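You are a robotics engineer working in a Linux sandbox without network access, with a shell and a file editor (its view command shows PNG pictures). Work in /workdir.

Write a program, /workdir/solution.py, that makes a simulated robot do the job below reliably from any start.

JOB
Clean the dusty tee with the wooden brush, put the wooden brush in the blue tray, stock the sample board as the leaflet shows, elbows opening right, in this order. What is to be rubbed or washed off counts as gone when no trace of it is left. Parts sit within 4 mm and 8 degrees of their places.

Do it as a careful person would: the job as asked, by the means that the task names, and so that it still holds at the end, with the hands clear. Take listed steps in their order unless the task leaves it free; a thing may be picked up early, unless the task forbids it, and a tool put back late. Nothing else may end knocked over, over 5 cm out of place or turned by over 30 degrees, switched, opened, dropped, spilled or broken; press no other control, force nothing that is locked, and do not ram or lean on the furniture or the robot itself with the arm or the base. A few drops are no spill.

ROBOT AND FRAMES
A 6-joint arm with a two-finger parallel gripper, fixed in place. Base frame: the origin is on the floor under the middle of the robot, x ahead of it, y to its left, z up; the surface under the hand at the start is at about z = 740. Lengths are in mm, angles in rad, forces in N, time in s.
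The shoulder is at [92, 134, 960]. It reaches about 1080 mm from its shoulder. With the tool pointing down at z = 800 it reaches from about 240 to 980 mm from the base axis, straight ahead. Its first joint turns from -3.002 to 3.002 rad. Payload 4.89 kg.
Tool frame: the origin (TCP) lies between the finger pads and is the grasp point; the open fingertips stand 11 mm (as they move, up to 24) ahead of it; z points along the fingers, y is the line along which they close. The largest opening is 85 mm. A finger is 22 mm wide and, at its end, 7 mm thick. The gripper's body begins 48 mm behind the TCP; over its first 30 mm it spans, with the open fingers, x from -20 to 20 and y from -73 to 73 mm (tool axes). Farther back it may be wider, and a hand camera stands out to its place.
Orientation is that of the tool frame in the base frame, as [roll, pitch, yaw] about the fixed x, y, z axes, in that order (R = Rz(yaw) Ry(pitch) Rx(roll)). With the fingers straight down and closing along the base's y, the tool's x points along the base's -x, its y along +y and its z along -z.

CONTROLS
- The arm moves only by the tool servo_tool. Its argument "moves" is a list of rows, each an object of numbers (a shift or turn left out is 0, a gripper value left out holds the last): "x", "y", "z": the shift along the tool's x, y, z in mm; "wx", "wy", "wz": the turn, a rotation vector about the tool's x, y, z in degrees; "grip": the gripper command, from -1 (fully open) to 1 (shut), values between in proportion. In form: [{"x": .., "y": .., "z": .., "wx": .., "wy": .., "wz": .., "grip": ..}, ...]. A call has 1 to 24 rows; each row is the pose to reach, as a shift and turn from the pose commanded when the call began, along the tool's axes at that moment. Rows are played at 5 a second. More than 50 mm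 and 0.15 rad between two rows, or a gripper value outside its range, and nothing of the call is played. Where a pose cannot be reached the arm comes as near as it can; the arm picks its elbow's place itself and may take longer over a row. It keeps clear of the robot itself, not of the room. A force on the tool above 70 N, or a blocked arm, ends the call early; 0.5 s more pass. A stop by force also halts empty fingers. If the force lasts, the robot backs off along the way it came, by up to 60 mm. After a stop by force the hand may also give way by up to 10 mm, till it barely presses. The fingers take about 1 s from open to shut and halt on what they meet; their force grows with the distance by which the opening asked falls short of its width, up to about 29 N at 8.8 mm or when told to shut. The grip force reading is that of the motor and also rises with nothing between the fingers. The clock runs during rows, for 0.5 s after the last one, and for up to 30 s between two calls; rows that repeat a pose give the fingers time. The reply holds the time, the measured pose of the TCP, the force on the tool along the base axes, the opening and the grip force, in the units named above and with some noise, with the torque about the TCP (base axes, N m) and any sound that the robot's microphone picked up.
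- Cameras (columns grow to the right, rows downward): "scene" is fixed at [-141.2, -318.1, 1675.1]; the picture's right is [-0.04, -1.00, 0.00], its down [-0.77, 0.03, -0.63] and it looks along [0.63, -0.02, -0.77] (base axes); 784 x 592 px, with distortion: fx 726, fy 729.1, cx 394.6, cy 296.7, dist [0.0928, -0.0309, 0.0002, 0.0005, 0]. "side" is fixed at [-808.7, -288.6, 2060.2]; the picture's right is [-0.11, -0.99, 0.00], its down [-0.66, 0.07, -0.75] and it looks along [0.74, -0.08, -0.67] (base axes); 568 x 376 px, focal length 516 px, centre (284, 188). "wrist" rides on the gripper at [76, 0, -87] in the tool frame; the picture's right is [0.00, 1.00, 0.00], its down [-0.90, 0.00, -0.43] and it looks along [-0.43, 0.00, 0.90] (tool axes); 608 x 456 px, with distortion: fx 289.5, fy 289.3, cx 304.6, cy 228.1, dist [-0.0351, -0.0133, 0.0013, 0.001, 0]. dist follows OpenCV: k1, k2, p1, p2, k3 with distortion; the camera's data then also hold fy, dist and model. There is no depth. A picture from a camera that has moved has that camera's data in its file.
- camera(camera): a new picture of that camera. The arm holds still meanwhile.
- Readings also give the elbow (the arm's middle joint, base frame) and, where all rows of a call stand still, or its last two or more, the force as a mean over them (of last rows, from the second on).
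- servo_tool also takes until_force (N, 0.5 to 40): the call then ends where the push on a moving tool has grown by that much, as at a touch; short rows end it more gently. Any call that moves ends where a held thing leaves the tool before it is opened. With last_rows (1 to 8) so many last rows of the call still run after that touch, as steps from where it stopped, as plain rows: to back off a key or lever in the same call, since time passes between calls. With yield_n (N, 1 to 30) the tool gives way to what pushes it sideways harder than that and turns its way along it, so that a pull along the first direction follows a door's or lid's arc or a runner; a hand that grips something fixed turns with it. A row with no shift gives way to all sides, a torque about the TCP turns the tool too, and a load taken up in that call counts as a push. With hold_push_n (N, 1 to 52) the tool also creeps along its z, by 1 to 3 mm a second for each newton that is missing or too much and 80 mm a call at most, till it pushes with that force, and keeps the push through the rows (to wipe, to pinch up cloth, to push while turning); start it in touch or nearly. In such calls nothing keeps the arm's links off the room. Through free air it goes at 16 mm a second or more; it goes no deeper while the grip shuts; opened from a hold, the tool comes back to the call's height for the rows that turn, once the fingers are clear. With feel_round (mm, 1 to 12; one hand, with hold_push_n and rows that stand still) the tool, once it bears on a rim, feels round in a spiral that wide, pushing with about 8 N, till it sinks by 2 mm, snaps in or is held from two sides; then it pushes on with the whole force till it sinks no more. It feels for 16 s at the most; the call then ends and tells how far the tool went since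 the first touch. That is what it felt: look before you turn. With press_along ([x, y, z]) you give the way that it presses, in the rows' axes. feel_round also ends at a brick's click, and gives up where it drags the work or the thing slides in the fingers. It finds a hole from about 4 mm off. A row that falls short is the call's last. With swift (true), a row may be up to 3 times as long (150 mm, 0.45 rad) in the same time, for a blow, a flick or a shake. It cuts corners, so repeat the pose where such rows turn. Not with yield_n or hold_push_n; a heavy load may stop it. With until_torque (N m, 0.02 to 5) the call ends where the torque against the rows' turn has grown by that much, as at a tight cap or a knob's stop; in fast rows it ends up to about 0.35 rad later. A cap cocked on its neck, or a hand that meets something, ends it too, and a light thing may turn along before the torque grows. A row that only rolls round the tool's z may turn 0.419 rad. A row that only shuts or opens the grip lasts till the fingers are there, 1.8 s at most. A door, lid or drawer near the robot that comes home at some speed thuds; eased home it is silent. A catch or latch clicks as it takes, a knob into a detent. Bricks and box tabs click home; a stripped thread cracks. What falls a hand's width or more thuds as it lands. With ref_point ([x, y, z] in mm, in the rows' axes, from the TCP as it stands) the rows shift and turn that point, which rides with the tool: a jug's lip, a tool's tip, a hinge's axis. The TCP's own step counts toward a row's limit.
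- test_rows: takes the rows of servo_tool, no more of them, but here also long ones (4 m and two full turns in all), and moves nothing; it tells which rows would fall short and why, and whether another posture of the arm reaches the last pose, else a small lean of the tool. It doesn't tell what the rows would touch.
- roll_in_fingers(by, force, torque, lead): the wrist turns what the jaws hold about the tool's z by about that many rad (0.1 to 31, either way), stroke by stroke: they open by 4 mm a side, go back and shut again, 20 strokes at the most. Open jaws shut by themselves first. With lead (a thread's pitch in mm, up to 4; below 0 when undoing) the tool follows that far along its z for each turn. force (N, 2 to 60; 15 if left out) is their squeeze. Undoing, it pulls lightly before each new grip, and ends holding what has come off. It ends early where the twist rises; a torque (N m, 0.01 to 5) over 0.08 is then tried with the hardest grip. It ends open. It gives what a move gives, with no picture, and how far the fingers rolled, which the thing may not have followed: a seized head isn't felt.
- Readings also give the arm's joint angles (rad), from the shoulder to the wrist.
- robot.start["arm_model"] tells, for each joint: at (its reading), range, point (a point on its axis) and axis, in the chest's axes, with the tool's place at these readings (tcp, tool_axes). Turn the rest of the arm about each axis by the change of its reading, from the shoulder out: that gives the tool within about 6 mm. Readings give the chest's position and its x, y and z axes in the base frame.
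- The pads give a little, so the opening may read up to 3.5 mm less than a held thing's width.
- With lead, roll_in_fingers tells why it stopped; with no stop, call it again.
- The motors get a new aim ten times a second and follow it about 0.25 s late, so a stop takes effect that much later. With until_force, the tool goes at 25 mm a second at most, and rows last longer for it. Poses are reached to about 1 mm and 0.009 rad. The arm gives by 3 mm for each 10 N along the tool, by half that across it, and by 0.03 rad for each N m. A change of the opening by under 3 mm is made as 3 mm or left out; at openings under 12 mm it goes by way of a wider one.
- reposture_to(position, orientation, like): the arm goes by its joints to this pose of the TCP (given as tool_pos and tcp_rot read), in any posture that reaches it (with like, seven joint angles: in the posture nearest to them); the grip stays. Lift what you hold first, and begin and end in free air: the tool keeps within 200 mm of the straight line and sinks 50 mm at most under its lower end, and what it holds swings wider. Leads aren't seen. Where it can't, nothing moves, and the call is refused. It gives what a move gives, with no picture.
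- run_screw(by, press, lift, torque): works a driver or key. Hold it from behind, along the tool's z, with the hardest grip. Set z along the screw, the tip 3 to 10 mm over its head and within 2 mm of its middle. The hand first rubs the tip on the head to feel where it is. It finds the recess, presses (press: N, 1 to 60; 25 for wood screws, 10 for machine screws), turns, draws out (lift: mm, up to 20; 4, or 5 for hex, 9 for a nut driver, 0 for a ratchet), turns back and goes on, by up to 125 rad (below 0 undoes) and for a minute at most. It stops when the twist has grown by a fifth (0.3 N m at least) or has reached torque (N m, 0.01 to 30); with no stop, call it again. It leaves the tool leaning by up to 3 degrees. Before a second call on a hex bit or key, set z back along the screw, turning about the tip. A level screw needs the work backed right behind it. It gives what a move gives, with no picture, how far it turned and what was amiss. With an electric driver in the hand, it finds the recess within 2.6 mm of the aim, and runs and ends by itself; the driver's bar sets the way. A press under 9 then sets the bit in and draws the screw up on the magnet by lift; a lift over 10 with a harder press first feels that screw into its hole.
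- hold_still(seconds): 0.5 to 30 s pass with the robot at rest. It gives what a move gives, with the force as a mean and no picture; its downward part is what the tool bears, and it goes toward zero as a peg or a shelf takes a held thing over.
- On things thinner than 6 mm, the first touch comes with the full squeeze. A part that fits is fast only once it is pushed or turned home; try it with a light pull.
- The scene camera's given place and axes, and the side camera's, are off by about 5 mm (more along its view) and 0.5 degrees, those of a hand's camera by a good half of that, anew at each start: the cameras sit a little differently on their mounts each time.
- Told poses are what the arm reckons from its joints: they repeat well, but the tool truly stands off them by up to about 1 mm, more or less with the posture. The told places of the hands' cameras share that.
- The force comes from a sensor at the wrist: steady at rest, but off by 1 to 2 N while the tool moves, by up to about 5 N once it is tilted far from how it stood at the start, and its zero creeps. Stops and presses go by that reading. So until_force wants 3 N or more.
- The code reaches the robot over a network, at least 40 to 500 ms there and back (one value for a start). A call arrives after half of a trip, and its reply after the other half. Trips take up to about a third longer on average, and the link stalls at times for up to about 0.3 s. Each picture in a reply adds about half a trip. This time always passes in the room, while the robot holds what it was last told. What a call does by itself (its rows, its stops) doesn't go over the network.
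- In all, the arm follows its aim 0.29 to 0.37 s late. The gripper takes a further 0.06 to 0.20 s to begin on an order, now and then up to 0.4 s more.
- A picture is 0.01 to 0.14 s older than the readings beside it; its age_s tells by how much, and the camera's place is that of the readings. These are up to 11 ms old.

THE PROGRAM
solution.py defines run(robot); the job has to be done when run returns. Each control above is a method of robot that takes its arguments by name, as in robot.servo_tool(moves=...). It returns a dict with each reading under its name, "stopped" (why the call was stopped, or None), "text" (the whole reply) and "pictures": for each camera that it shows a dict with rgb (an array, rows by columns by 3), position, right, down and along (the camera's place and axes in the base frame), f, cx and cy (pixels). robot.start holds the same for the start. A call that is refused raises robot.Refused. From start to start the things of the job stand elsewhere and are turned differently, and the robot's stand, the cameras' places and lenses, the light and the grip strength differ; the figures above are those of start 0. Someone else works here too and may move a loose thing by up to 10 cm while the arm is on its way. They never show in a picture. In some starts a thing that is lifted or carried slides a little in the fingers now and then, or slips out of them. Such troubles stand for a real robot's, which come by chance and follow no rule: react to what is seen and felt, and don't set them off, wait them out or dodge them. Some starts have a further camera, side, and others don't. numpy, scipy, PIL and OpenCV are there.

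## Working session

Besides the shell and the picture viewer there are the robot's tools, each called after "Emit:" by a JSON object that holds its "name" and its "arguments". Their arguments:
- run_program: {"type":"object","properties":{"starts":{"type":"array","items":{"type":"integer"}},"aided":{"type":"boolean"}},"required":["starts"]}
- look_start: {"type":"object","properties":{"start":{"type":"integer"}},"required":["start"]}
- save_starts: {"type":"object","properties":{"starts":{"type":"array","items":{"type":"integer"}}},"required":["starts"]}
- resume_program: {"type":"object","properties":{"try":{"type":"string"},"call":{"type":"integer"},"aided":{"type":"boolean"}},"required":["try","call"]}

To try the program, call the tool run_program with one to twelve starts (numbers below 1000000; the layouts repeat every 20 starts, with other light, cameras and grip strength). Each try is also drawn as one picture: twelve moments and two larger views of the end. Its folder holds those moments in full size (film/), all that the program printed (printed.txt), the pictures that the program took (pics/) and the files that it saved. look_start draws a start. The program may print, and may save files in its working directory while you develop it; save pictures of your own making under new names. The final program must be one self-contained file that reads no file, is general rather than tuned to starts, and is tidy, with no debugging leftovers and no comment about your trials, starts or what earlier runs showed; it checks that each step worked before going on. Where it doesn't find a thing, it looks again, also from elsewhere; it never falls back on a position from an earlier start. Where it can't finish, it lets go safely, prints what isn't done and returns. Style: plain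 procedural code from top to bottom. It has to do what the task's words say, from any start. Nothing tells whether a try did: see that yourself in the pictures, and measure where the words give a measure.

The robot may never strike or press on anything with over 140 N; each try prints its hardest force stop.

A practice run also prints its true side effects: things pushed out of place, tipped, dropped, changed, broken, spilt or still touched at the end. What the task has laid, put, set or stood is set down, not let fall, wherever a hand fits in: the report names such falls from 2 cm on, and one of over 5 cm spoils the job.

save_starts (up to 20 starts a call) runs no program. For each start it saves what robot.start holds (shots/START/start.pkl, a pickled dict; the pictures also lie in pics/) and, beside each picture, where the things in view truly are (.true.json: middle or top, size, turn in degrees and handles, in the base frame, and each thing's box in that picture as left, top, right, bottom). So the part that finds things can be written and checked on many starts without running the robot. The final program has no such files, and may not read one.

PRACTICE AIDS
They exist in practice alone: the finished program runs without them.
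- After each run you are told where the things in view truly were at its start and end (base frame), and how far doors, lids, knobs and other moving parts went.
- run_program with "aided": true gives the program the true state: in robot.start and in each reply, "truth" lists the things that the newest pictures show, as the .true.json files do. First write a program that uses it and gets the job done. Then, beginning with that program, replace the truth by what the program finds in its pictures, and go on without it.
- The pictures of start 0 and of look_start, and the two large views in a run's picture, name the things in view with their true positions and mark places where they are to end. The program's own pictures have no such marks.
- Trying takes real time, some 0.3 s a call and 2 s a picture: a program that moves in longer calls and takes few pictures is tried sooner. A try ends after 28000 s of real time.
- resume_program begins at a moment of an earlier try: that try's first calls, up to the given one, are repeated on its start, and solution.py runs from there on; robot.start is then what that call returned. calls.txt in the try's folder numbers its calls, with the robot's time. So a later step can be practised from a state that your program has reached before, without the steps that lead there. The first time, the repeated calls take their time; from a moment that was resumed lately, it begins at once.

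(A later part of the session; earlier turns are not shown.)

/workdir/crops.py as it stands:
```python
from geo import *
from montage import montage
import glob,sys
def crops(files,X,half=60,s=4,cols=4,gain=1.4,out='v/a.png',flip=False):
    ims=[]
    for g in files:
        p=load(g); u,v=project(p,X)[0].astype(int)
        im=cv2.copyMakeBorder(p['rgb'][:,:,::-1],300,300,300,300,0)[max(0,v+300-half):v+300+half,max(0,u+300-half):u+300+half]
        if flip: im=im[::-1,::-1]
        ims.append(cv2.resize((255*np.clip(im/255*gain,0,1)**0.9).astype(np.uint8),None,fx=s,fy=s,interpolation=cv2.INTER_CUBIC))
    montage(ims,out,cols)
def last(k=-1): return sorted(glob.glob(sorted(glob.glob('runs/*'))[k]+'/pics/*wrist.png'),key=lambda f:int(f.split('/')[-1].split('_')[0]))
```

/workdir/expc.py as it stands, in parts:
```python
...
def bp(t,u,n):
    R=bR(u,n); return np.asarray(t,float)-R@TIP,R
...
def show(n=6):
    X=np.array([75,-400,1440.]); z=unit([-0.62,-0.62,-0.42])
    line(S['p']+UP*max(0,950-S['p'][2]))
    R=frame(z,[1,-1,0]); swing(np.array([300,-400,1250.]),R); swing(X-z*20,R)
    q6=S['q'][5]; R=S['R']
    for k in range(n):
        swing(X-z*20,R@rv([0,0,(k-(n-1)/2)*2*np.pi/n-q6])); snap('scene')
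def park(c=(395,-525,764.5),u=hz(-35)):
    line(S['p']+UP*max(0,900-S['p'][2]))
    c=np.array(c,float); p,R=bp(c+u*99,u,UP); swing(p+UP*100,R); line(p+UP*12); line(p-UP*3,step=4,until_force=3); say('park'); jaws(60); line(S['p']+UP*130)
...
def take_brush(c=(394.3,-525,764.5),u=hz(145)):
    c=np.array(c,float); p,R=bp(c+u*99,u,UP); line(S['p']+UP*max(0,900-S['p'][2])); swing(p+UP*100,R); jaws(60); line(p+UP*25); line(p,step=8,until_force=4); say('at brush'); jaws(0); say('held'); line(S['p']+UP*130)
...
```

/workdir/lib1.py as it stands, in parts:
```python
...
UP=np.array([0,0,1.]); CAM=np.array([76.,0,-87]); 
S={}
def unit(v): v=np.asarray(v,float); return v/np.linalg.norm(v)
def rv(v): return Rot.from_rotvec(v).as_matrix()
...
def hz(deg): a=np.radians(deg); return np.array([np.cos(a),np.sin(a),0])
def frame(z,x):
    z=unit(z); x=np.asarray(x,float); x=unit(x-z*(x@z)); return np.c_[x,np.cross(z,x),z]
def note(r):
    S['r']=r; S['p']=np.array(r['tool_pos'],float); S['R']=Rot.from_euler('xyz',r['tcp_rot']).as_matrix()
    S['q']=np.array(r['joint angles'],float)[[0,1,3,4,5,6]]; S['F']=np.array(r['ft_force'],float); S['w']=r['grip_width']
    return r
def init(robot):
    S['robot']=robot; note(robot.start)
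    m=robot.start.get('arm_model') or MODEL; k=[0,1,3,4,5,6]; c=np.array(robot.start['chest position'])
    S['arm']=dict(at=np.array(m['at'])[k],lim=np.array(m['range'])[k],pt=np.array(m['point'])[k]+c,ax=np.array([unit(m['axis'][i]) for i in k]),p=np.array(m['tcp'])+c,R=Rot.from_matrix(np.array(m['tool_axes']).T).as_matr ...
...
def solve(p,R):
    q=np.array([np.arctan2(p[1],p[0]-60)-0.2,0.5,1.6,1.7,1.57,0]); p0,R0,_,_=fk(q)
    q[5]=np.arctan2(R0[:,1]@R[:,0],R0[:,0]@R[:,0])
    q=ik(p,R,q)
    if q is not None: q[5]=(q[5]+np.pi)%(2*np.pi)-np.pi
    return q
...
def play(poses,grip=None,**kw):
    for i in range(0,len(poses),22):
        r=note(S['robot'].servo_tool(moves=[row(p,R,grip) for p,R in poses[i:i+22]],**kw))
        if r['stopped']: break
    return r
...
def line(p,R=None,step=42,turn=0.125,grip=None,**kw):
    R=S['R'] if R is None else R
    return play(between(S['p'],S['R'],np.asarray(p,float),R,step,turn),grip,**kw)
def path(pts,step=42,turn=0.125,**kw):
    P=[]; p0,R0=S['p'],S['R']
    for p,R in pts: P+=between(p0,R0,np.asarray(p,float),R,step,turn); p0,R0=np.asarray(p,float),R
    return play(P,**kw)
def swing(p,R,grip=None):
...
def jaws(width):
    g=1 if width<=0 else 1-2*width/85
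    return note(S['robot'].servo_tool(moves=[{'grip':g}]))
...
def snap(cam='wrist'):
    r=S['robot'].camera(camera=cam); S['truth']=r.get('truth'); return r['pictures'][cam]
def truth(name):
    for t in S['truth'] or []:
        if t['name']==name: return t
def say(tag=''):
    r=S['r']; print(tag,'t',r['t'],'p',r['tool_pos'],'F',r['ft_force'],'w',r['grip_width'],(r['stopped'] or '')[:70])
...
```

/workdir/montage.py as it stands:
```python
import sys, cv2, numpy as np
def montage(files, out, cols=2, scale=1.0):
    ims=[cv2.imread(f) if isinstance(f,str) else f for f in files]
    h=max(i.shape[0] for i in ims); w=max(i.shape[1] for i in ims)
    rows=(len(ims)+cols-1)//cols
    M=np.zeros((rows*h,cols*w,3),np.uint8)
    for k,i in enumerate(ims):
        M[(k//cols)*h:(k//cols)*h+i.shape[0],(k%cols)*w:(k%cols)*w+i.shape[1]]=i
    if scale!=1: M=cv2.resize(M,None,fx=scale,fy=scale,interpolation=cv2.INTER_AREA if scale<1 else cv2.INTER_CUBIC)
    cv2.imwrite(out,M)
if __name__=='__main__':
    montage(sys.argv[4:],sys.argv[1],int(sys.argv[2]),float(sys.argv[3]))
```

Emit:
{"name": "resume_program", "arguments": {"try": "027_start0", "call": 86, "aided": true}}

```text
start 0: the program ran to its end; ended at 254 s after 55 calls; force stops 0; side effects: sample small tee is still touched; picture: runs/028_start0/film.png
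truly, at the start (base frame, mm): wooden brush middle [316.0, -511.0, 763.0], turned 75.0 degrees; dusty tee middle [406.0, -375.0, 753.0], turned -44.0 degrees; sample tray top [320.0, -615.0, 744.0], turned -135.0 degrees; large sample tee middle [742.0, -177.0, 756.0], turned 33.0 degrees; large sample elbow middle [506.0, -296.0, 756.0], turned -30.0 degrees; small sample coupler middle [558.0, -220.0, 753.0], turned -12.0 degrees; small sample elbow middle [648.0, -142.0, 753.0], turned -45.0 degrees
truly, at the end (base frame, mm): wooden brush middle [394.0, -525.0, 764.0], turned 145.0 degrees; dusty tee middle [74.0, -399.0, 1439.0], turned 166.0 degrees; sample tray top [320.0, -615.0, 744.0], turned -135.0 degrees; large sample tee middle [742.0, -177.0, 756.0], turned 33.0 degrees; large sample elbow middle [506.0, -296.0, 756.0], turned -30.0 degrees; small sample coupler middle [558.0, -220.0, 753.0], turned -12.0 degrees; small sample elbow middle [648.0, -142.0, 753.0], turned -45.0 degrees
beside t 155.3 p [569.5, -357.8, 838.2] F [1.3, -1.5, -1.0] w 40.1 
on t 156.9 p [583.7, -368.8, 837.8] F [1.2, -1.4, -0.9] w 40.1 
stroked t 169.5 p [583.1, -369.3, 838.1] F [1.0, -1.3, -0.2] w 40.1 
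beside t 176.4 p [636.1, -419.9, 841.6] F [0.9, -1.0, -1.1] w 40.1 
on t 178.1 p [623.0, -409.3, 841.1] F [1.4, -1.1, -1.1] w 40.1 
stroked t 190.6 p [622.6, -408.8, 841.6] F [0.7, -1.2, -0.8] w 40.1 
park t 200.9 p [374.5, -511.0, 773.4] F [-3.4, -0.3, 4.6] w 40.1 stopped in row 4: the force on the tool changed by as much as was aske
{'name': 'dusty tee', 'centre': [609.0, -396.0, 779.0], 'size': [78.0, 53.0, 27.0], 'yaw': 45.0, 'tilt': 90, 'foot_top_z': [752.0, 805.0]}
ends t 212.5 p [608.0, -394.7, 799.6] F [-3.5, -2.3, 2.5] w 78.1
```

```bash
cd /workdir && python -c "
from crops import *
f=sorted(glob.glob('runs/028*/pics/*scene.png'))[-8:]
crops(f,[70,-402,1436],half=130,s=1.7,cols=4,gain=1.6)
f=sorted(glob.glob('runs/028*/pics/*wrist.png'))[-4:]
crops(f,[609,-395,791],half=100,s=2,cols=5,gain=1.6,out='v/b.png')"
```

```text
(no output)
```

View /workdir/v/a.png

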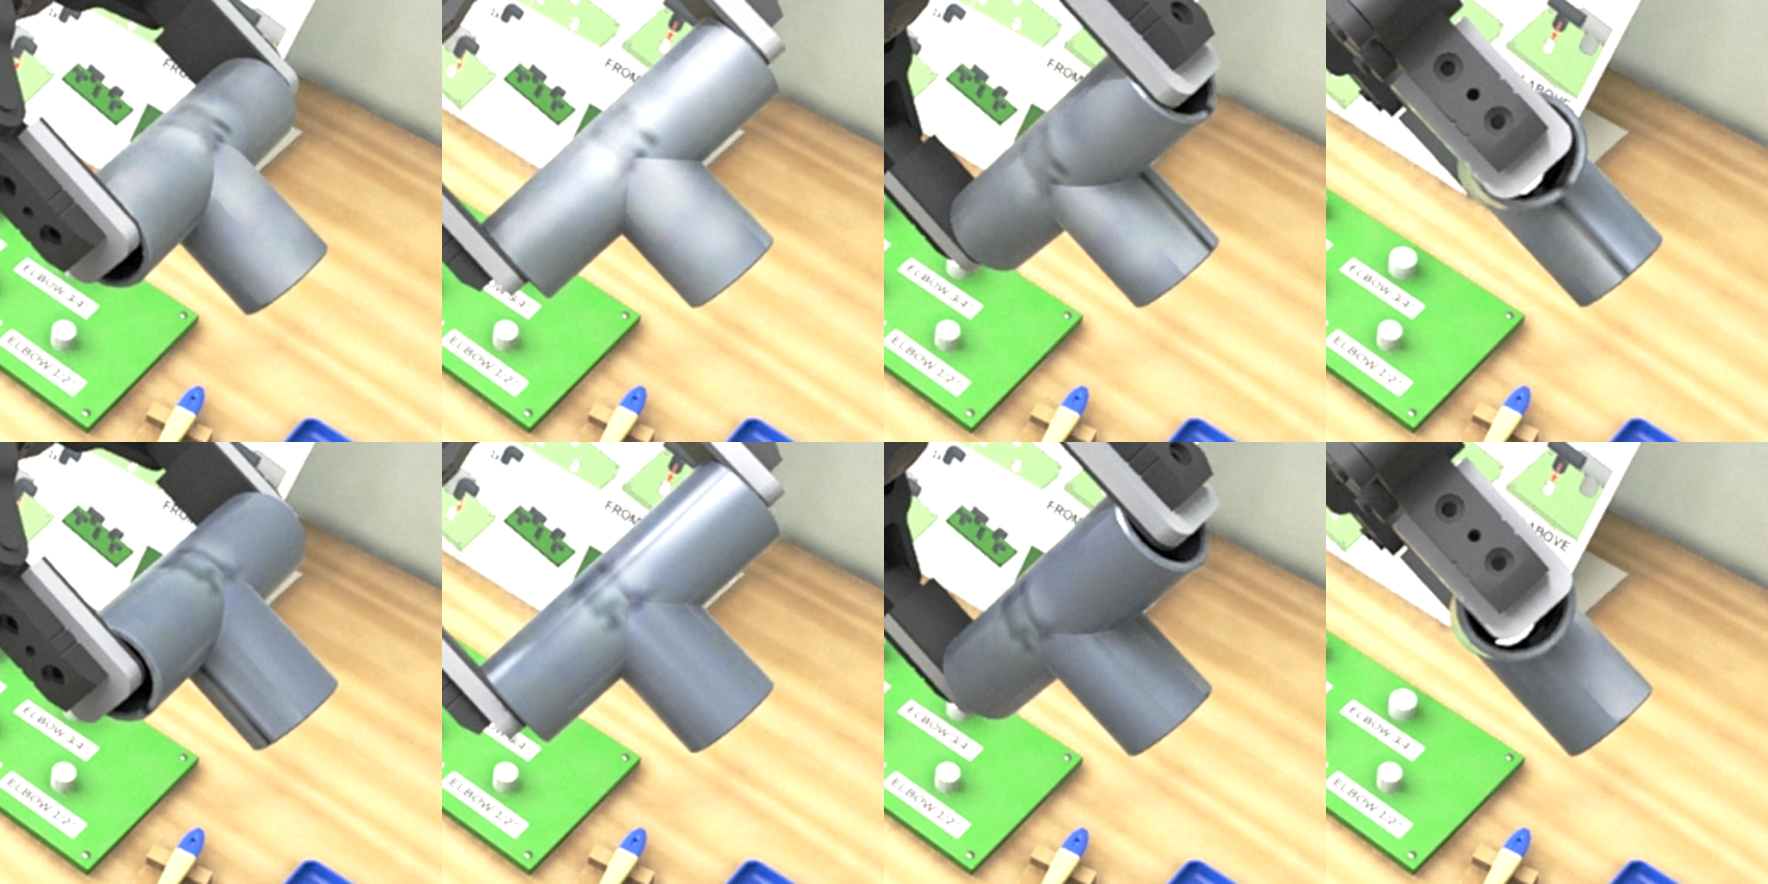

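View /workdir/v/b.png

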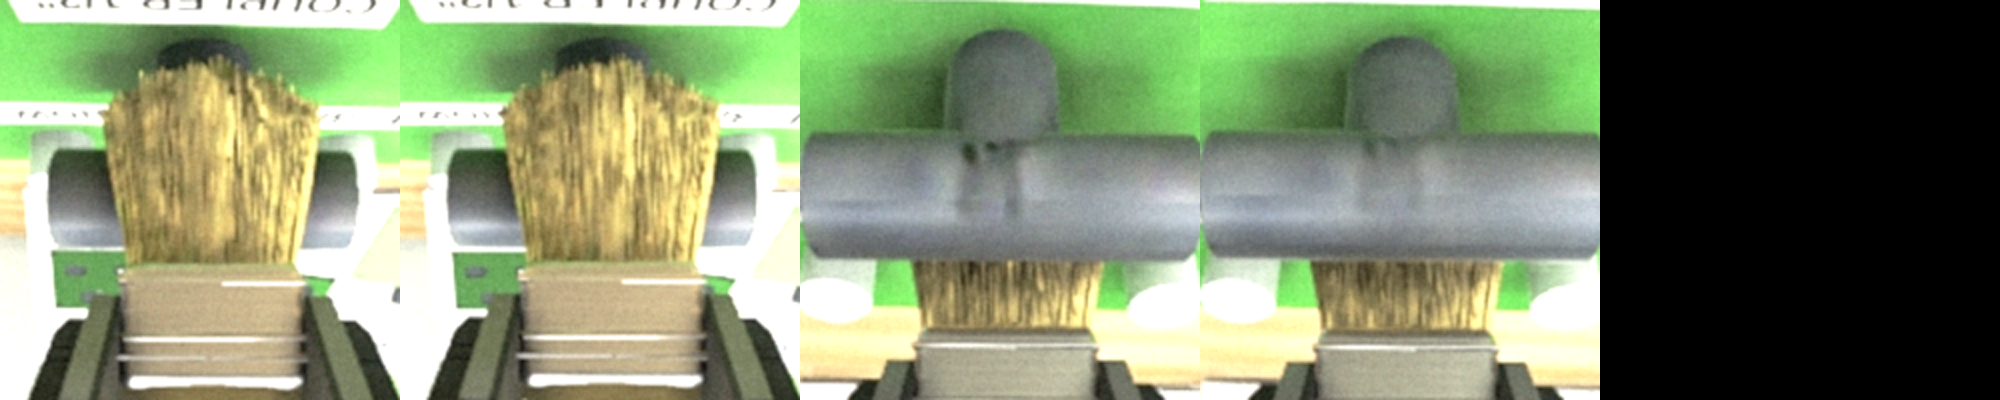

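```bash
cd /workdir && cat > exp1.py <<'E'
def dose(J,t,n,rounds,beta,delta,hi,lo,k=-1):
    b=np.radians(beta); u=-UP*np.cos(b)+t*np.sin(b); nn=k*(UP*np.sin(b)+t*np.cos(b))
    def P(h,d): return bp(J+UP*h+t*(-13.5-5+d),u,nn)
    p,R=P(32,-8); line(S['p']+UP*max(0,930-S['p'][2])); swing(p+UP*60,R); line(p); snap()
    for i in range(rounds):
        path([P(lo,-8)]); 
        if i==0: note(S['robot'].hold_still(seconds=1)); say('beside')
        line(*P(lo,delta),step=8)
        if i==0: note(S['robot'].hold_still(seconds=1)); say('on'); 
        play([P(h,delta) for k in range(n) for h in ((hi+lo)/2,hi,(hi+lo)/2,lo)]); path([P(lo,-8),P(32,-8)]); snap()
def run(robot):
    init(robot); c=np.array([608.7,-394.5,791]); a=hz(70); back=hz(-44); a1=-back
    z0=unit(a-UP); R=frame(z0,a+UP); swing(c-z0*90,R); jaws(55); line(c-z0*12); jaws(0); say('grip')
    line(S['p']+UP*25,step=8); line(S['p']+UP*30)
    z1=unit(-a1-UP); R=frame(z1,a1-UP); swing(c-z1*12+UP*55,R); line(c-z1*12+UP*22); line(c-z1*12-UP*3,step=4,until_force=6); say('seated'); jaws(55); line(S['p']-z1*70)
    take_brush()
    dose(c,hz(46),5,7,15,13,0,-25)
    dose(c,hz(226),5,7,15,13,0,-25)
E
cat lib1.py expc.py exp1.py > solution.py
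```

```text
(no output)
```

Emit:
{"name": "resume_program", "arguments": {"try": "026_start0", "call": 68, "aided": true}}

```text
start 0: the program ran to its end; ended at 304 s after 101 calls; force stops 0; side effects: sample brush is still touched; picture: runs/029_start0/film.png
truly, at the start (base frame, mm): wooden brush middle [316.0, -511.0, 763.0], turned 75.0 degrees; dusty tee middle [406.0, -375.0, 753.0], turned -44.0 degrees; sample tray top [320.0, -615.0, 744.0], turned -135.0 degrees; large sample tee middle [742.0, -177.0, 756.0], turned 33.0 degrees; large sample elbow middle [506.0, -296.0, 756.0], turned -30.0 degrees; small sample coupler middle [558.0, -220.0, 753.0], turned -12.0 degrees; small sample elbow middle [648.0, -142.0, 753.0], turned -45.0 degrees
truly, at the end (base frame, mm): wooden brush middle [645.0, -358.0, 919.0], turned -133.0 degrees; dusty tee middle [608.0, -397.0, 779.0], turned 135.0 degrees; sample tray top [320.0, -615.0, 744.0], turned -135.0 degrees; large sample tee middle [742.0, -177.0, 756.0], turned 33.0 degrees; large sample elbow middle [506.0, -296.0, 756.0], turned -30.0 degrees; small sample coupler middle [558.0, -220.0, 753.0], turned -12.0 degrees; small sample elbow middle [648.0, -142.0, 753.0], turned -45.0 degrees; sample board leaflet middle [896.0, -541.0, 873.0], turned -136.0 degrees; brush rest middle [395.0, -525.0, 750.0], turned -35.0 degrees; blue tray middle [320.0, -615.0, 750.0], turned -135.0 degrees
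grip t 120.5 p [606.2, -402.5, 799.8] F [-2.0, 1.4, 1.0] w 26.8 
seated t 130.6 p [602.3, -389.8, 797.9] F [-2.3, -2.3, 1.6] w 26.8 
at brush t 142.7 p [373.7, -510.8, 772.5] F [-3.2, -0.1, 3.6] w 60.0 
held t 144.8 p [373.8, -511.0, 772.7] F [-3.0, -0.2, 4.0] w 40.1 
beside t 156.7 p [571.3, -432.6, 835.2] F [-1.6, 1.4, 0.1] w 40.1 
on t 159.9 p [585.3, -418.6, 835.4] F [-3.4, 0.1, -0.2] w 40.1 
beside t 237.8 p [645.3, -356.1, 835.1] F [-1.3, -2.6, 5.0] w 40.1 
on t 240.9 p [631.9, -371.0, 836.3] F [-1.0, -1.4, 5.1] w 40.1
```

```bash
cd /workdir && python -c "
from crops import *
f=sorted(glob.glob('runs/029*/pics/*wrist.png'))[-12:]
crops(f,[609,-395,785],half=75,s=2.1,cols=6,gain=1.8)"
```

```text
(no output)
```

View /workdir/v/a.png

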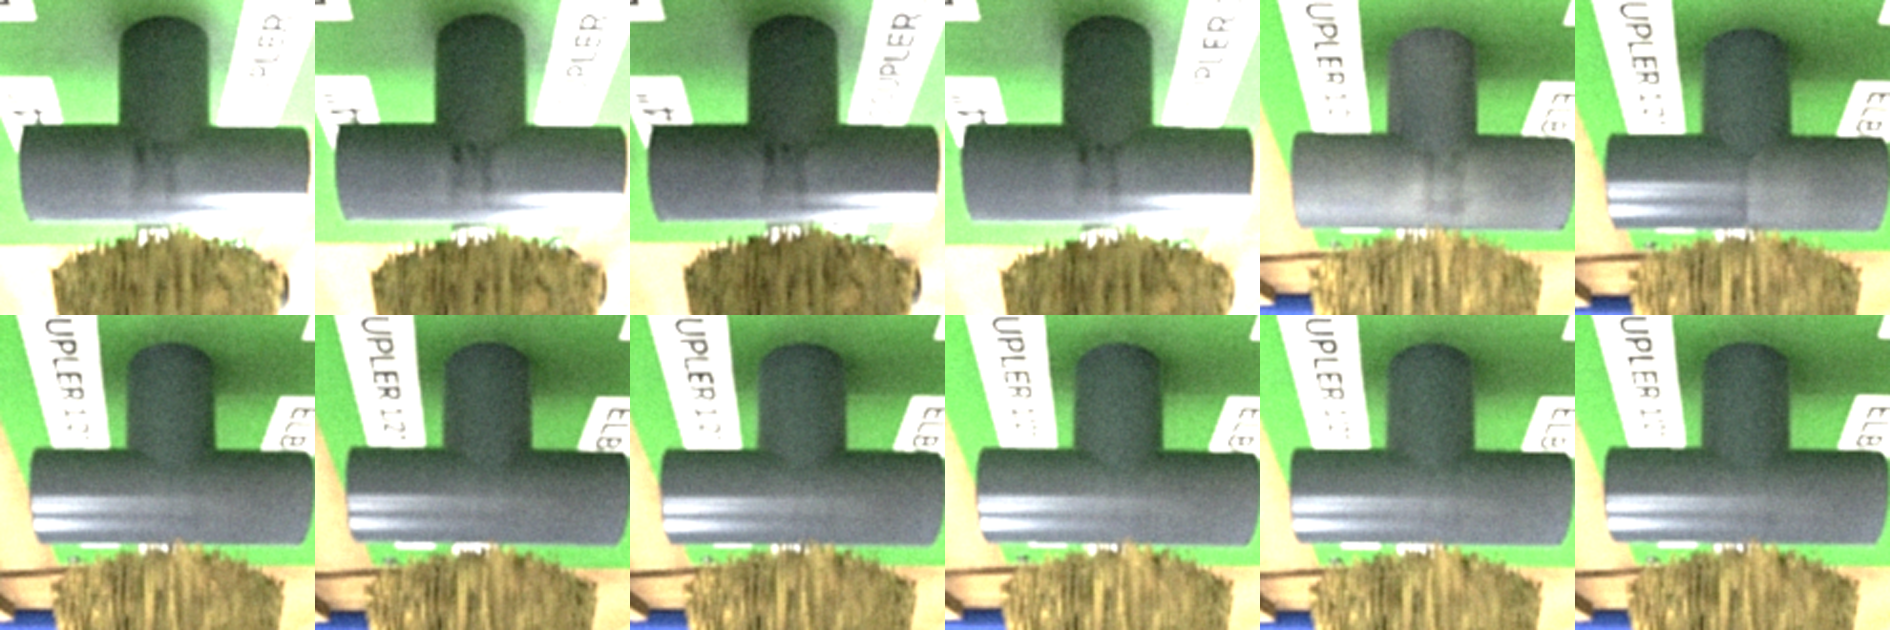

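```bash
cd /workdir
cat >> expc.py <<'E'
def socket(m,a,cycles):
    def P(depth,lean,off):
        L=np.radians(lean); return bp(m-a*depth-UP*off,-a*np.cos(L)-UP*np.sin(L),UP)
    p,R=P(-12,20,1); line(S['p']+UP*max(0,920-S['p'][2])); swing(p+UP*110,R); line(p); snap(); say('before')
    line(*P(18,20,1),step=5,until_force=5); say('in'); snap()
    line(*P(14,10,7),step=4,turn=0.06); say('lean'); snap()
    play([P(d,10,7) for k in range(cycles) for d in (6,13.5,21,13.5)]); say('pumped'); snap()
    line(*P(-15,10,3)); snap()
E
cat > exp1.py <<'E'
def run(robot):
    init(robot); c=np.array([608.7,-394.5,791])
    socket(c+hz(135)*39,hz(118),20)
    snap('scene'); t=truth('dusty tee'); print(t)
    a=hz(t['yaw']); a=a*np.sign(a@hz(-45))
    socket(c+a*39,a,20)
    park(u=hz(145))
    snap('scene'); t=truth('dusty tee'); print(t)
    a=hz(t['yaw']); top=c
    R=frame(-UP,a)
    if abs(solve(top,R)[5])>1.6: R=R@rv([0,0,np.pi])
    swing(top+UP*90,R); jaws(55); line(top+UP*20); jaws(0); say('mid'); line(S['p']+UP*30,step=10); show(12)
E
cat lib1.py expc.py exp1.py > solution.py; tail -2 runs/029_start0/calls.txt
```

```text
168 303.1 s servo_tool
169 303.4 s camera
```

Emit:
{"name": "resume_program", "arguments": {"try": "029_start0", "call": 168, "aided": true}}

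```text
start 0: the program crashed; ended at 343 s after 18 calls; force stops 0; side effects: sample brush is still touched; picture: runs/030_start0/film.png
truly, at the start (base frame, mm): wooden brush middle [316.0, -511.0, 763.0], turned 75.0 degrees; dusty tee middle [406.0, -375.0, 753.0], turned -44.0 degrees; sample tray top [320.0, -615.0, 744.0], turned -135.0 degrees; large sample tee middle [742.0, -177.0, 756.0], turned 33.0 degrees; large sample elbow middle [506.0, -296.0, 756.0], turned -30.0 degrees; small sample coupler middle [558.0, -220.0, 753.0], turned -12.0 degrees; small sample elbow middle [648.0, -142.0, 753.0], turned -45.0 degrees
truly, at the end (base frame, mm): wooden brush middle [527.0, -264.0, 917.0], turned -62.0 degrees; dusty tee middle [609.0, -397.0, 779.0], turned 143.0 degrees; sample tray top [320.0, -615.0, 744.0], turned -135.0 degrees; large sample tee middle [742.0, -177.0, 756.0], turned 33.0 degrees; large sample elbow middle [506.0, -296.0, 756.0], turned -30.0 degrees; small sample coupler middle [558.0, -220.0, 753.0], turned -12.0 degrees; small sample elbow middle [648.0, -142.0, 753.0], turned -45.0 degrees; brush rest middle [395.0, -525.0, 750.0], turned -35.0 degrees; blue tray middle [320.0, -615.0, 750.0], turned -135.0 degrees; sample board leaflet middle [896.0, -541.0, 873.0], turned -136.0 degrees
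before t 314.9 p [543.2, -297.1, 823.5] F [0.7, -0.1, 0.4] w 40.1 
in t 317.1 p [549.7, -307.9, 823.9] F [-0.9, 1.4, 1.0] w 40.1 stopped in row 5: the force on the tool changed by as much as was aske
lean t 319.6 p [550.9, -309.9, 803.9] F [-8.4, 14.3, 0.1] w 40.1 
pumped t 339.4 p [553.7, -315.3, 804.9] F [1.6, -0.5, 0.2] w 40.1 
{'name': 'dusty tee', 'centre': [609.0, -397.0, 779.0], 'size': [78.0, 53.0, 27.0], 'yaw': 143.0, 'tilt': 90, 'foot_top_z': [752.0, 805.0]}
Traceback (most recent call last):
  File "solution.py", line 140, in run
    socket(c+a*39,a,20)
    ~~~~~~^^^^^^^^^^^^^
  File "solution.py", line 130, in socket
    p,R=P(-12,20,1); line(S['p']+UP*max(0,920-S['p'][2])); swing(p+UP*110,R); line(p); snap(); say('before')
                                                           ~~~~~^^^^^^^^^^^^
  File "solution.py", line 64, in swing
    assert q is not None and np.all(q>S['arm']['lim'][:,0]) and np.all(q<S['arm']['lim'][:,1]),q
           ^^^^^^^^^^^^^^^^^^^^^^^^^^^^^^^^^^^^^^^^^^^^^^^^^^^^^^^^^^^^^^^^^^^^^^^^^^^^^^^^^^^
AssertionError: None
```

```bash
cd /workdir && python -c "
from crops import *
f=sorted(glob.glob('runs/030*/pics/*wrist.png'));print(f)
crops(f[-5:],[590,-375,791],half=100,s=1.9,cols=5,gain=1.6)"; tail -18 runs/030_start0/calls.txt | tr '\n' ';'
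```

```text
['runs/030_start0/pics/217_wrist.png', 'runs/030_start0/pics/219_wrist.png', 'runs/030_start0/pics/221_wrist.png', 'runs/030_start0/pics/227_wrist.png', 'runs/030_start0/pics/229_wrist.png']
169 304.2 s servo_tool;170 309.5 s servo_tool;171 313.5 s servo_tool;172 314.9 s servo_tool;173 315.2 s camera;174 317.1 s servo_tool;175 317.3 s camera;176 319.6 s servo_tool;177 319.9 s camera;178 325.3 s servo_tool;179 330.5 s servo_tool;180 335.8 s servo_tool;181 339.4 s servo_tool;182 339.6 s camera;183 340.8 s servo_tool;184 341.0 s camera;185 341.4 s camera;186 343.0 s servo_tool;
```

View /workdir/v/a.png

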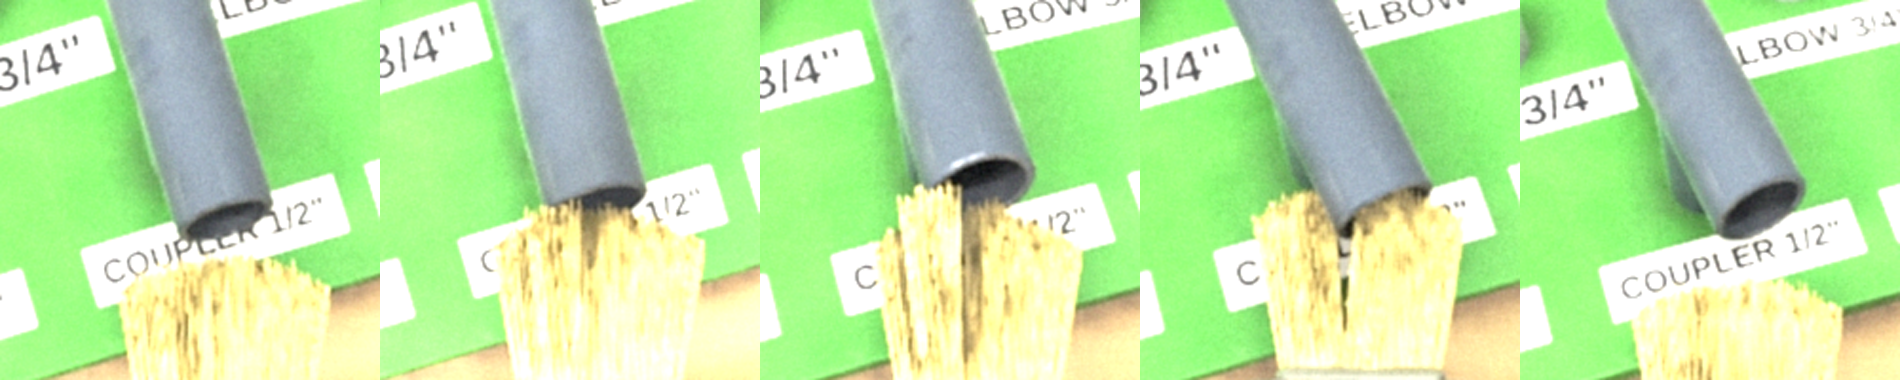

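```bash
cd /workdir && cat > exp1.py <<'E'
def run(robot):
    init(robot); c=np.array([608.8,-395.5,791]); a=hz(46); first=True
    for lean,off,lat in [(20,1,0),(20,1,3),(20,1,-3),(20,1,6),(20,1,-6),(30,1,0),(30,1,3),(30,1,-3),(30,1,6),(30,1,-6),(30,-3,0),(30,-3,3),(30,-3,-3),(30,4,0),(30,4,3),(30,4,-3),(20,-3,0),(20,-3,3),(20,4,0),(20,4,3),(40,-2,0),(40,-2,3),(40,-2,-3)]:
        snap('side'); t=truth('dusty tee')
        if t is None: snap(); t=truth('dusty tee')
        b=hz(t['yaw']); a=b*np.sign(b@a); m=c+a*39+np.cross(UP,a)*lat
        def P(depth,lean,off):
            L=np.radians(lean); return bp(m-a*depth-UP*off,-a*np.cos(L)-UP*np.sin(L),UP)
        p,R=P(-8,lean,off)
        if first: swing(p+UP*110,R); first=False
        line(p,R)
        p0=S['p'].copy(); r=line(*P(13,lean,off),step=1.6,until_force=3)
        d=(p0-S['p'])@a-8; snap(); t2=truth('dusty tee')
        print(lean,off,lat,'yaw',t['yaw'],'->',t2['yaw'],'depth %.1f'%d,'JAM' if r['stopped'] else 'ok',np.round(S['F'],1))
        line(*P(-12,lean,off))
E
cat lib1.py expc.py exp1.py > solution.py
```

```text
(no output)
```

Emit:
{"name": "resume_program", "arguments": {"try": "027_start0", "call": 86, "aided": true}}

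```text
start 0: the program ran to its end; ended at 304 s after 116 calls; force stops 0; side effects: sample brush is still touched; picture: runs/031_start0/film.png
truly, at the start (base frame, mm): wooden brush middle [316.0, -511.0, 763.0], turned 75.0 degrees; dusty tee middle [406.0, -375.0, 753.0], turned -44.0 degrees; sample tray top [320.0, -615.0, 744.0], turned -135.0 degrees; large sample tee middle [742.0, -177.0, 756.0], turned 33.0 degrees; large sample elbow middle [506.0, -296.0, 756.0], turned -30.0 degrees; small sample coupler middle [558.0, -220.0, 753.0], turned -12.0 degrees; small sample elbow middle [648.0, -142.0, 753.0], turned -45.0 degrees
truly, at the end (base frame, mm): wooden brush middle [711.0, -321.0, 856.0], turned -143.0 degrees; dusty tee middle [609.0, -396.0, 779.0], turned 39.0 degrees; sample tray top [320.0, -615.0, 744.0], turned -135.0 degrees; large sample tee middle [742.0, -177.0, 756.0], turned 33.0 degrees; large sample elbow middle [506.0, -296.0, 756.0], turned -30.0 degrees; small sample coupler middle [558.0, -220.0, 753.0], turned -12.0 degrees; small sample elbow middle [648.0, -142.0, 753.0], turned -45.0 degrees; sample board leaflet middle [896.0, -541.0, 873.0], turned -136.0 degrees; brush rest middle [395.0, -525.0, 750.0], turned -35.0 degrees
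20 1 0 yaw 46.0 -> 69.0 depth 13.1 ok [ 0.  -0.2  1.9]
20 1 3 yaw 47.0 -> 68.0 depth 12.5 ok [ 0.1 -0.3  1.9]
20 1 -3 yaw 42.0 -> 19.0 depth 12.6 ok [ 0.6 -0.4  1.9]
20 1 6 yaw 39.0 -> 23.0 depth 13.0 ok [ 0.3 -0.9  2.2]
20 1 -6 yaw 41.0 -> 41.0 depth 14.0 ok [-0.3 -0.7  1.7]
30 1 0 yaw 41.0 -> 62.0 depth 12.7 ok [0.2 0.3 1.7]
30 1 3 yaw 43.0 -> 42.0 depth 12.6 ok [-0.1 -0.3  0.7]
30 1 -3 yaw 42.0 -> 46.0 depth 14.2 ok [-0.6 -0.3  0.8]
30 1 6 yaw 46.0 -> 46.0 depth 11.7 ok [-0.4 -0.2  1.2]
30 1 -6 yaw 46.0 -> 45.0 depth 12.2 ok [-0.1 -0.3  0.7]
30 -3 0 yaw 45.0 -> 44.0 depth 13.4 ok [ 0.6 -0.1  1. ]
30 -3 3 yaw 42.0 -> 41.0 depth 13.1 ok [-0.1  0.1  0.7]
30 -3 -3 yaw 41.0 -> 45.0 depth 13.3 ok [-0.3 -0.1  1. ]
30 4 0 yaw 45.0 -> 40.0 depth 13.1 ok [-0.7  0.1  1.3]
30 4 3 yaw 39.0 -> 39.0 depth 14.4 ok [-0.5 -0.2  1.7]
30 4 -3 yaw 39.0 -> 42.0 depth 12.8 ok [0.3 0.2 1.1]
20 -3 0 yaw 42.0 -> 43.0 depth 2.4 JAM [0.4 0.3 2.6]
20 -3 3 yaw 42.0 -> 39.0 depth 12.4 ok [-0.7 -0.4  1.9]
20 4 0 yaw 39.0 -> 63.0 depth 13.1 ok [0.3 0.6 2.4]
20 4 3 yaw 37.0 -> 35.0 depth 12.4 ok [-0.3 -0.6  2.1]
40 -2 0 yaw 35.0 -> 36.0 depth 13.8 ok [0.3 0.5 0.6]
40 -2 3 yaw 35.0 -> 37.0 depth 12.4 ok [-0.4  0.5  0.9]
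40 -2 -3 yaw 37.0 -> 38.0 depth 11.2 ok [0.1 0.  0.6]
```

```bash
cd /workdir && python -c "
from crops import *
f=sorted(glob.glob('runs/031*/pics/*wrist.png'));print(len(f))
crops(f[-23:],[632,-372,791],half=62,s=2.3,cols=6,gain=1.2)"
```

```text
23
```

View /workdir/v/a.png

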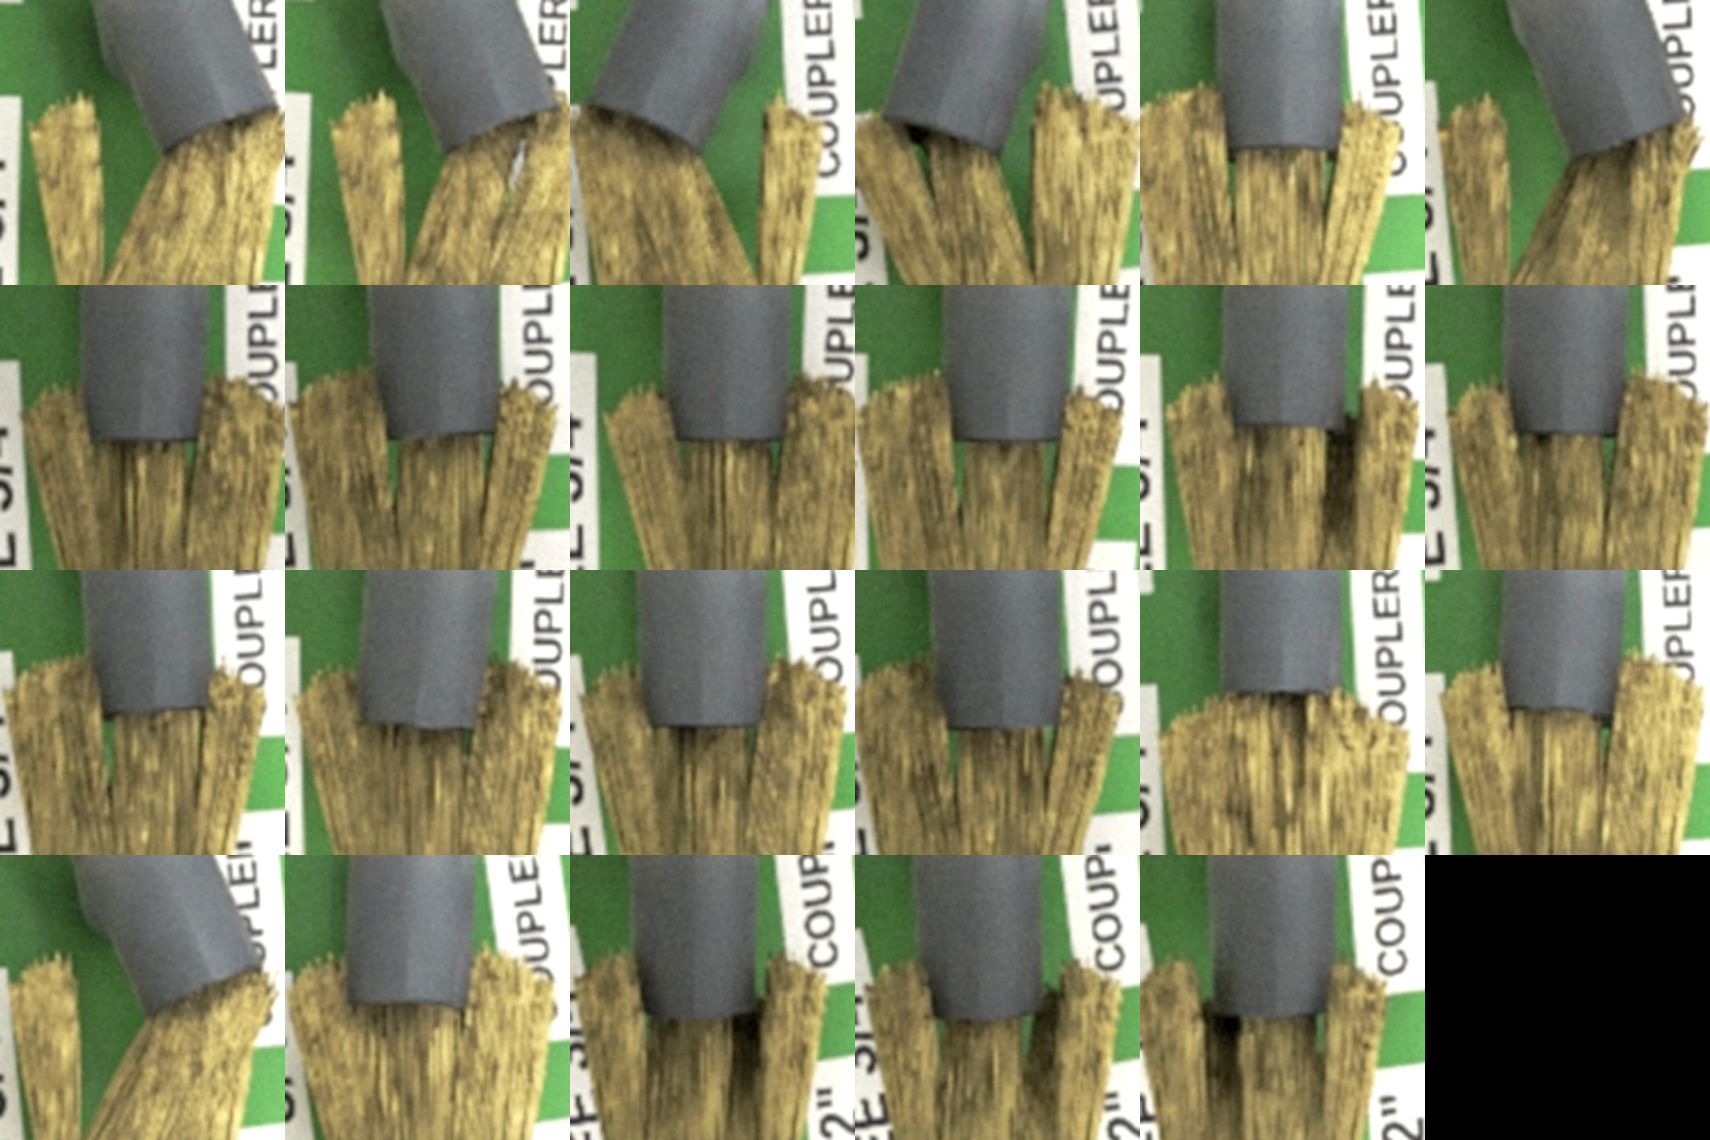

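```bash
cd /workdir
cat > exp1.py <<'E'
def run(robot):
    init(robot); c=np.array([608.8,-395.5,791])
    for a,deep,off in ((hz(219),20,10),(hz(39),16,7)):
        m=c+a*39+np.cross(UP,a)*4.5
        def P(depth,lean,off):
            L=np.radians(lean); return bp(m-a*depth-UP*off,-a*np.cos(L)-UP*np.sin(L),UP)
        p,R=P(-30,5,-5); line(S['p']+UP*max(0,930-S['p'][2])); swing(p+UP*110,R); line(p); snap()
        for i in range(5):
            line(*P(-8,30,1)); r=line(*P(13,30,1),step=1.6,until_force=3); s1=r['stopped']
            line(*P(13,30,off),step=4)
            r=play([P(d,30,off) for k in range(5) for d in (deep,deep-11)],until_force=5); say('pump '+str(s1)[:20])
            path([P(8,30,1),P(-10,30,1),P(-30,5,-5)]); snap()
E
cat lib1.py expc.py exp1.py > solution.py; tail -1 runs/031_start0/calls.txt
```

```text
202 303.5 s servo_tool
```

Emit:
{"name": "resume_program", "arguments": {"try": "031_start0", "call": 202, "aided": true}}

```text
start 0: the program ran to its end; ended at 466 s after 70 calls; force stops 0; side effects: sample brush is still touched; picture: runs/032_start0/film.png
truly, at the start (base frame, mm): wooden brush middle [316.0, -511.0, 763.0], turned 75.0 degrees; dusty tee middle [406.0, -375.0, 753.0], turned -44.0 degrees; sample tray top [320.0, -615.0, 744.0], turned -135.0 degrees; large sample tee middle [742.0, -177.0, 756.0], turned 33.0 degrees; large sample elbow middle [506.0, -296.0, 756.0], turned -30.0 degrees; small sample coupler middle [558.0, -220.0, 753.0], turned -12.0 degrees; small sample elbow middle [648.0, -142.0, 753.0], turned -45.0 degrees
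truly, at the end (base frame, mm): wooden brush middle [736.0, -287.0, 805.0], turned -142.0 degrees; dusty tee middle [609.0, -397.0, 779.0], turned 47.0 degrees; sample tray top [320.0, -615.0, 744.0], turned -135.0 degrees; large sample tee middle [742.0, -177.0, 756.0], turned 33.0 degrees; large sample elbow middle [506.0, -296.0, 756.0], turned -30.0 degrees; small sample coupler middle [558.0, -220.0, 753.0], turned -12.0 degrees; small sample elbow middle [648.0, -142.0, 753.0], turned -45.0 degrees; sample board leaflet middle [896.0, -541.0, 873.0], turned -136.0 degrees; brush rest middle [395.0, -525.0, 750.0], turned -35.0 degrees
pump None t 325.5 p [541.2, -456.0, 825.1] F [-0.5, 1.2, -0.3] w 40.1 
pump None t 341.0 p [541.5, -455.4, 825.2] F [-0.1, 0.7, -0.2] w 40.1 
pump None t 353.2 p [547.6, -450.6, 825.7] F [-1.5, -0.9, 0.2] w 40.1 stopped in row 6: the force on the tool changed by as much as was aske
pump None t 367.2 p [541.8, -456.3, 825.5] F [-1.1, 0.3, -0.3] w 40.1 
pump None t 379.3 p [548.3, -451.0, 826.4] F [-1.5, -1.1, 0.3] w 40.1 stopped in row 6: the force on the tool changed by as much as was aske
pump None t 405.3 p [679.3, -332.8, 828.0] F [-0.7, -0.3, 1.8] w 40.1 
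pump None t 420.0 p [678.4, -333.2, 828.4] F [-0.9, -0.8, 1.8] w 40.1 
pump None t 434.1 p [679.1, -332.3, 828.4] F [-1.3, -0.7, 1.7] w 40.1 
pump None t 449.5 p [679.0, -333.1, 828.8] F [-0.9, -0.7, 1.4] w 40.1 
pump None t 463.3 p [679.8, -332.2, 827.6] F [-0.7, -0.3, 1.9] w 40.1
```

```bash
cd /workdir && python -c "
from crops import *
f=sorted(glob.glob('runs/032*/pics/*wrist.png'));print(len(f))
crops(f[-12:-6],[578.5,-420,791],half=45,s=3.3,cols=6,gain=1.9)
crops(f[-6:],[639,-371,791],half=45,s=3.3,cols=6,gain=1.9,out='v/b.png')
cv2.imwrite('v/a.png',np.vstack([cv2.imread('v/a.png'),cv2.imread('v/b.png')]))"
```

```text
12
```

View /workdir/v/a.png

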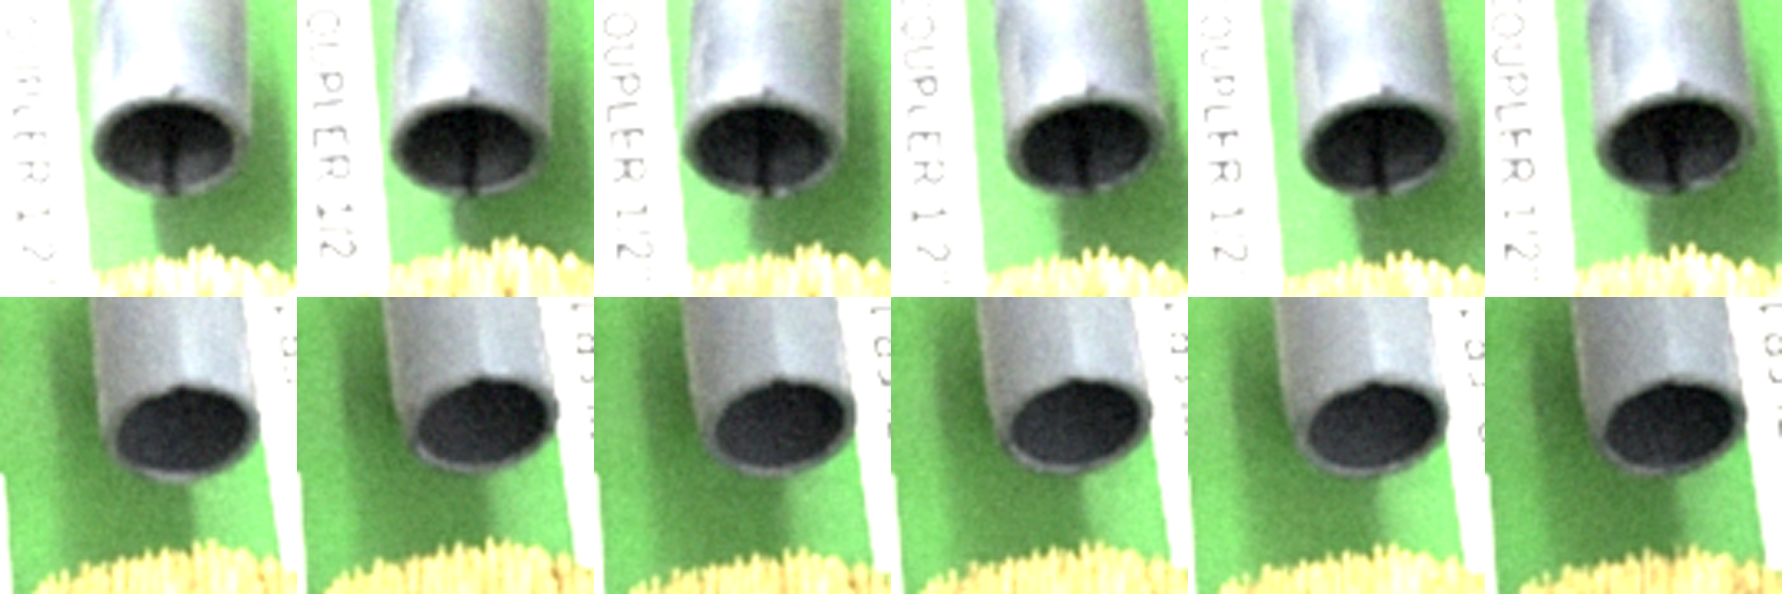

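```bash
cd /workdir && cat > exp1.py <<'E'
def run(robot):
    init(robot); c=np.array([608.8,-395.5,791])
    park(u=hz(145))
    R=frame(-UP,hz(135)); swing(c+UP*90,R); jaws(55); line(c+UP*18); jaws(0); line(S['p']+UP*3); swing(c+UP*21,frame(-UP,hz(225))); line(c+UP*18); jaws(55); line(c+UP*90)
    take_brush()
    for a,deep,off in ((hz(225),19,10),(hz(45),15,7)):
        m=c+a*39+np.cross(UP,a)*4.5
        def P(depth,lean,off):
            L=np.radians(lean); return bp(m-a*depth-UP*off,-a*np.cos(L)-UP*np.sin(L),UP)
        p,R=P(-24,5,-3); line(S['p']+UP*max(0,930-S['p'][2])); swing(p+UP*110,R); line(p); snap()
        for i in range(5):
            line(*P(-8,30,1)); r=line(*P(13,30,1),step=1.6,until_force=3); s1=r['stopped']
            line(*P(13,30,off),step=4)
            r=play([P(d,30,off) for k in range(5) for d in (deep,deep-11)],until_force=5); say('pump '+str(s1)[:20])
            path([P(8,30,1),P(-10,30,1),P(-24,5,-3)]); snap()
    park(u=hz(145))
    snap('scene'); t=truth('dusty tee'); a=hz(t['yaw']); R=frame(-UP,a)
    if abs(solve(c,R)[5])>1.6: R=R@rv([0,0,np.pi])
    swing(c+UP*90,R); jaws(55); line(c+UP*20); jaws(0); say('mid'); line(S['p']+UP*30,step=10); show(12)
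E
cat lib1.py expc.py exp1.py > solution.py
```

```text
(no output)
```

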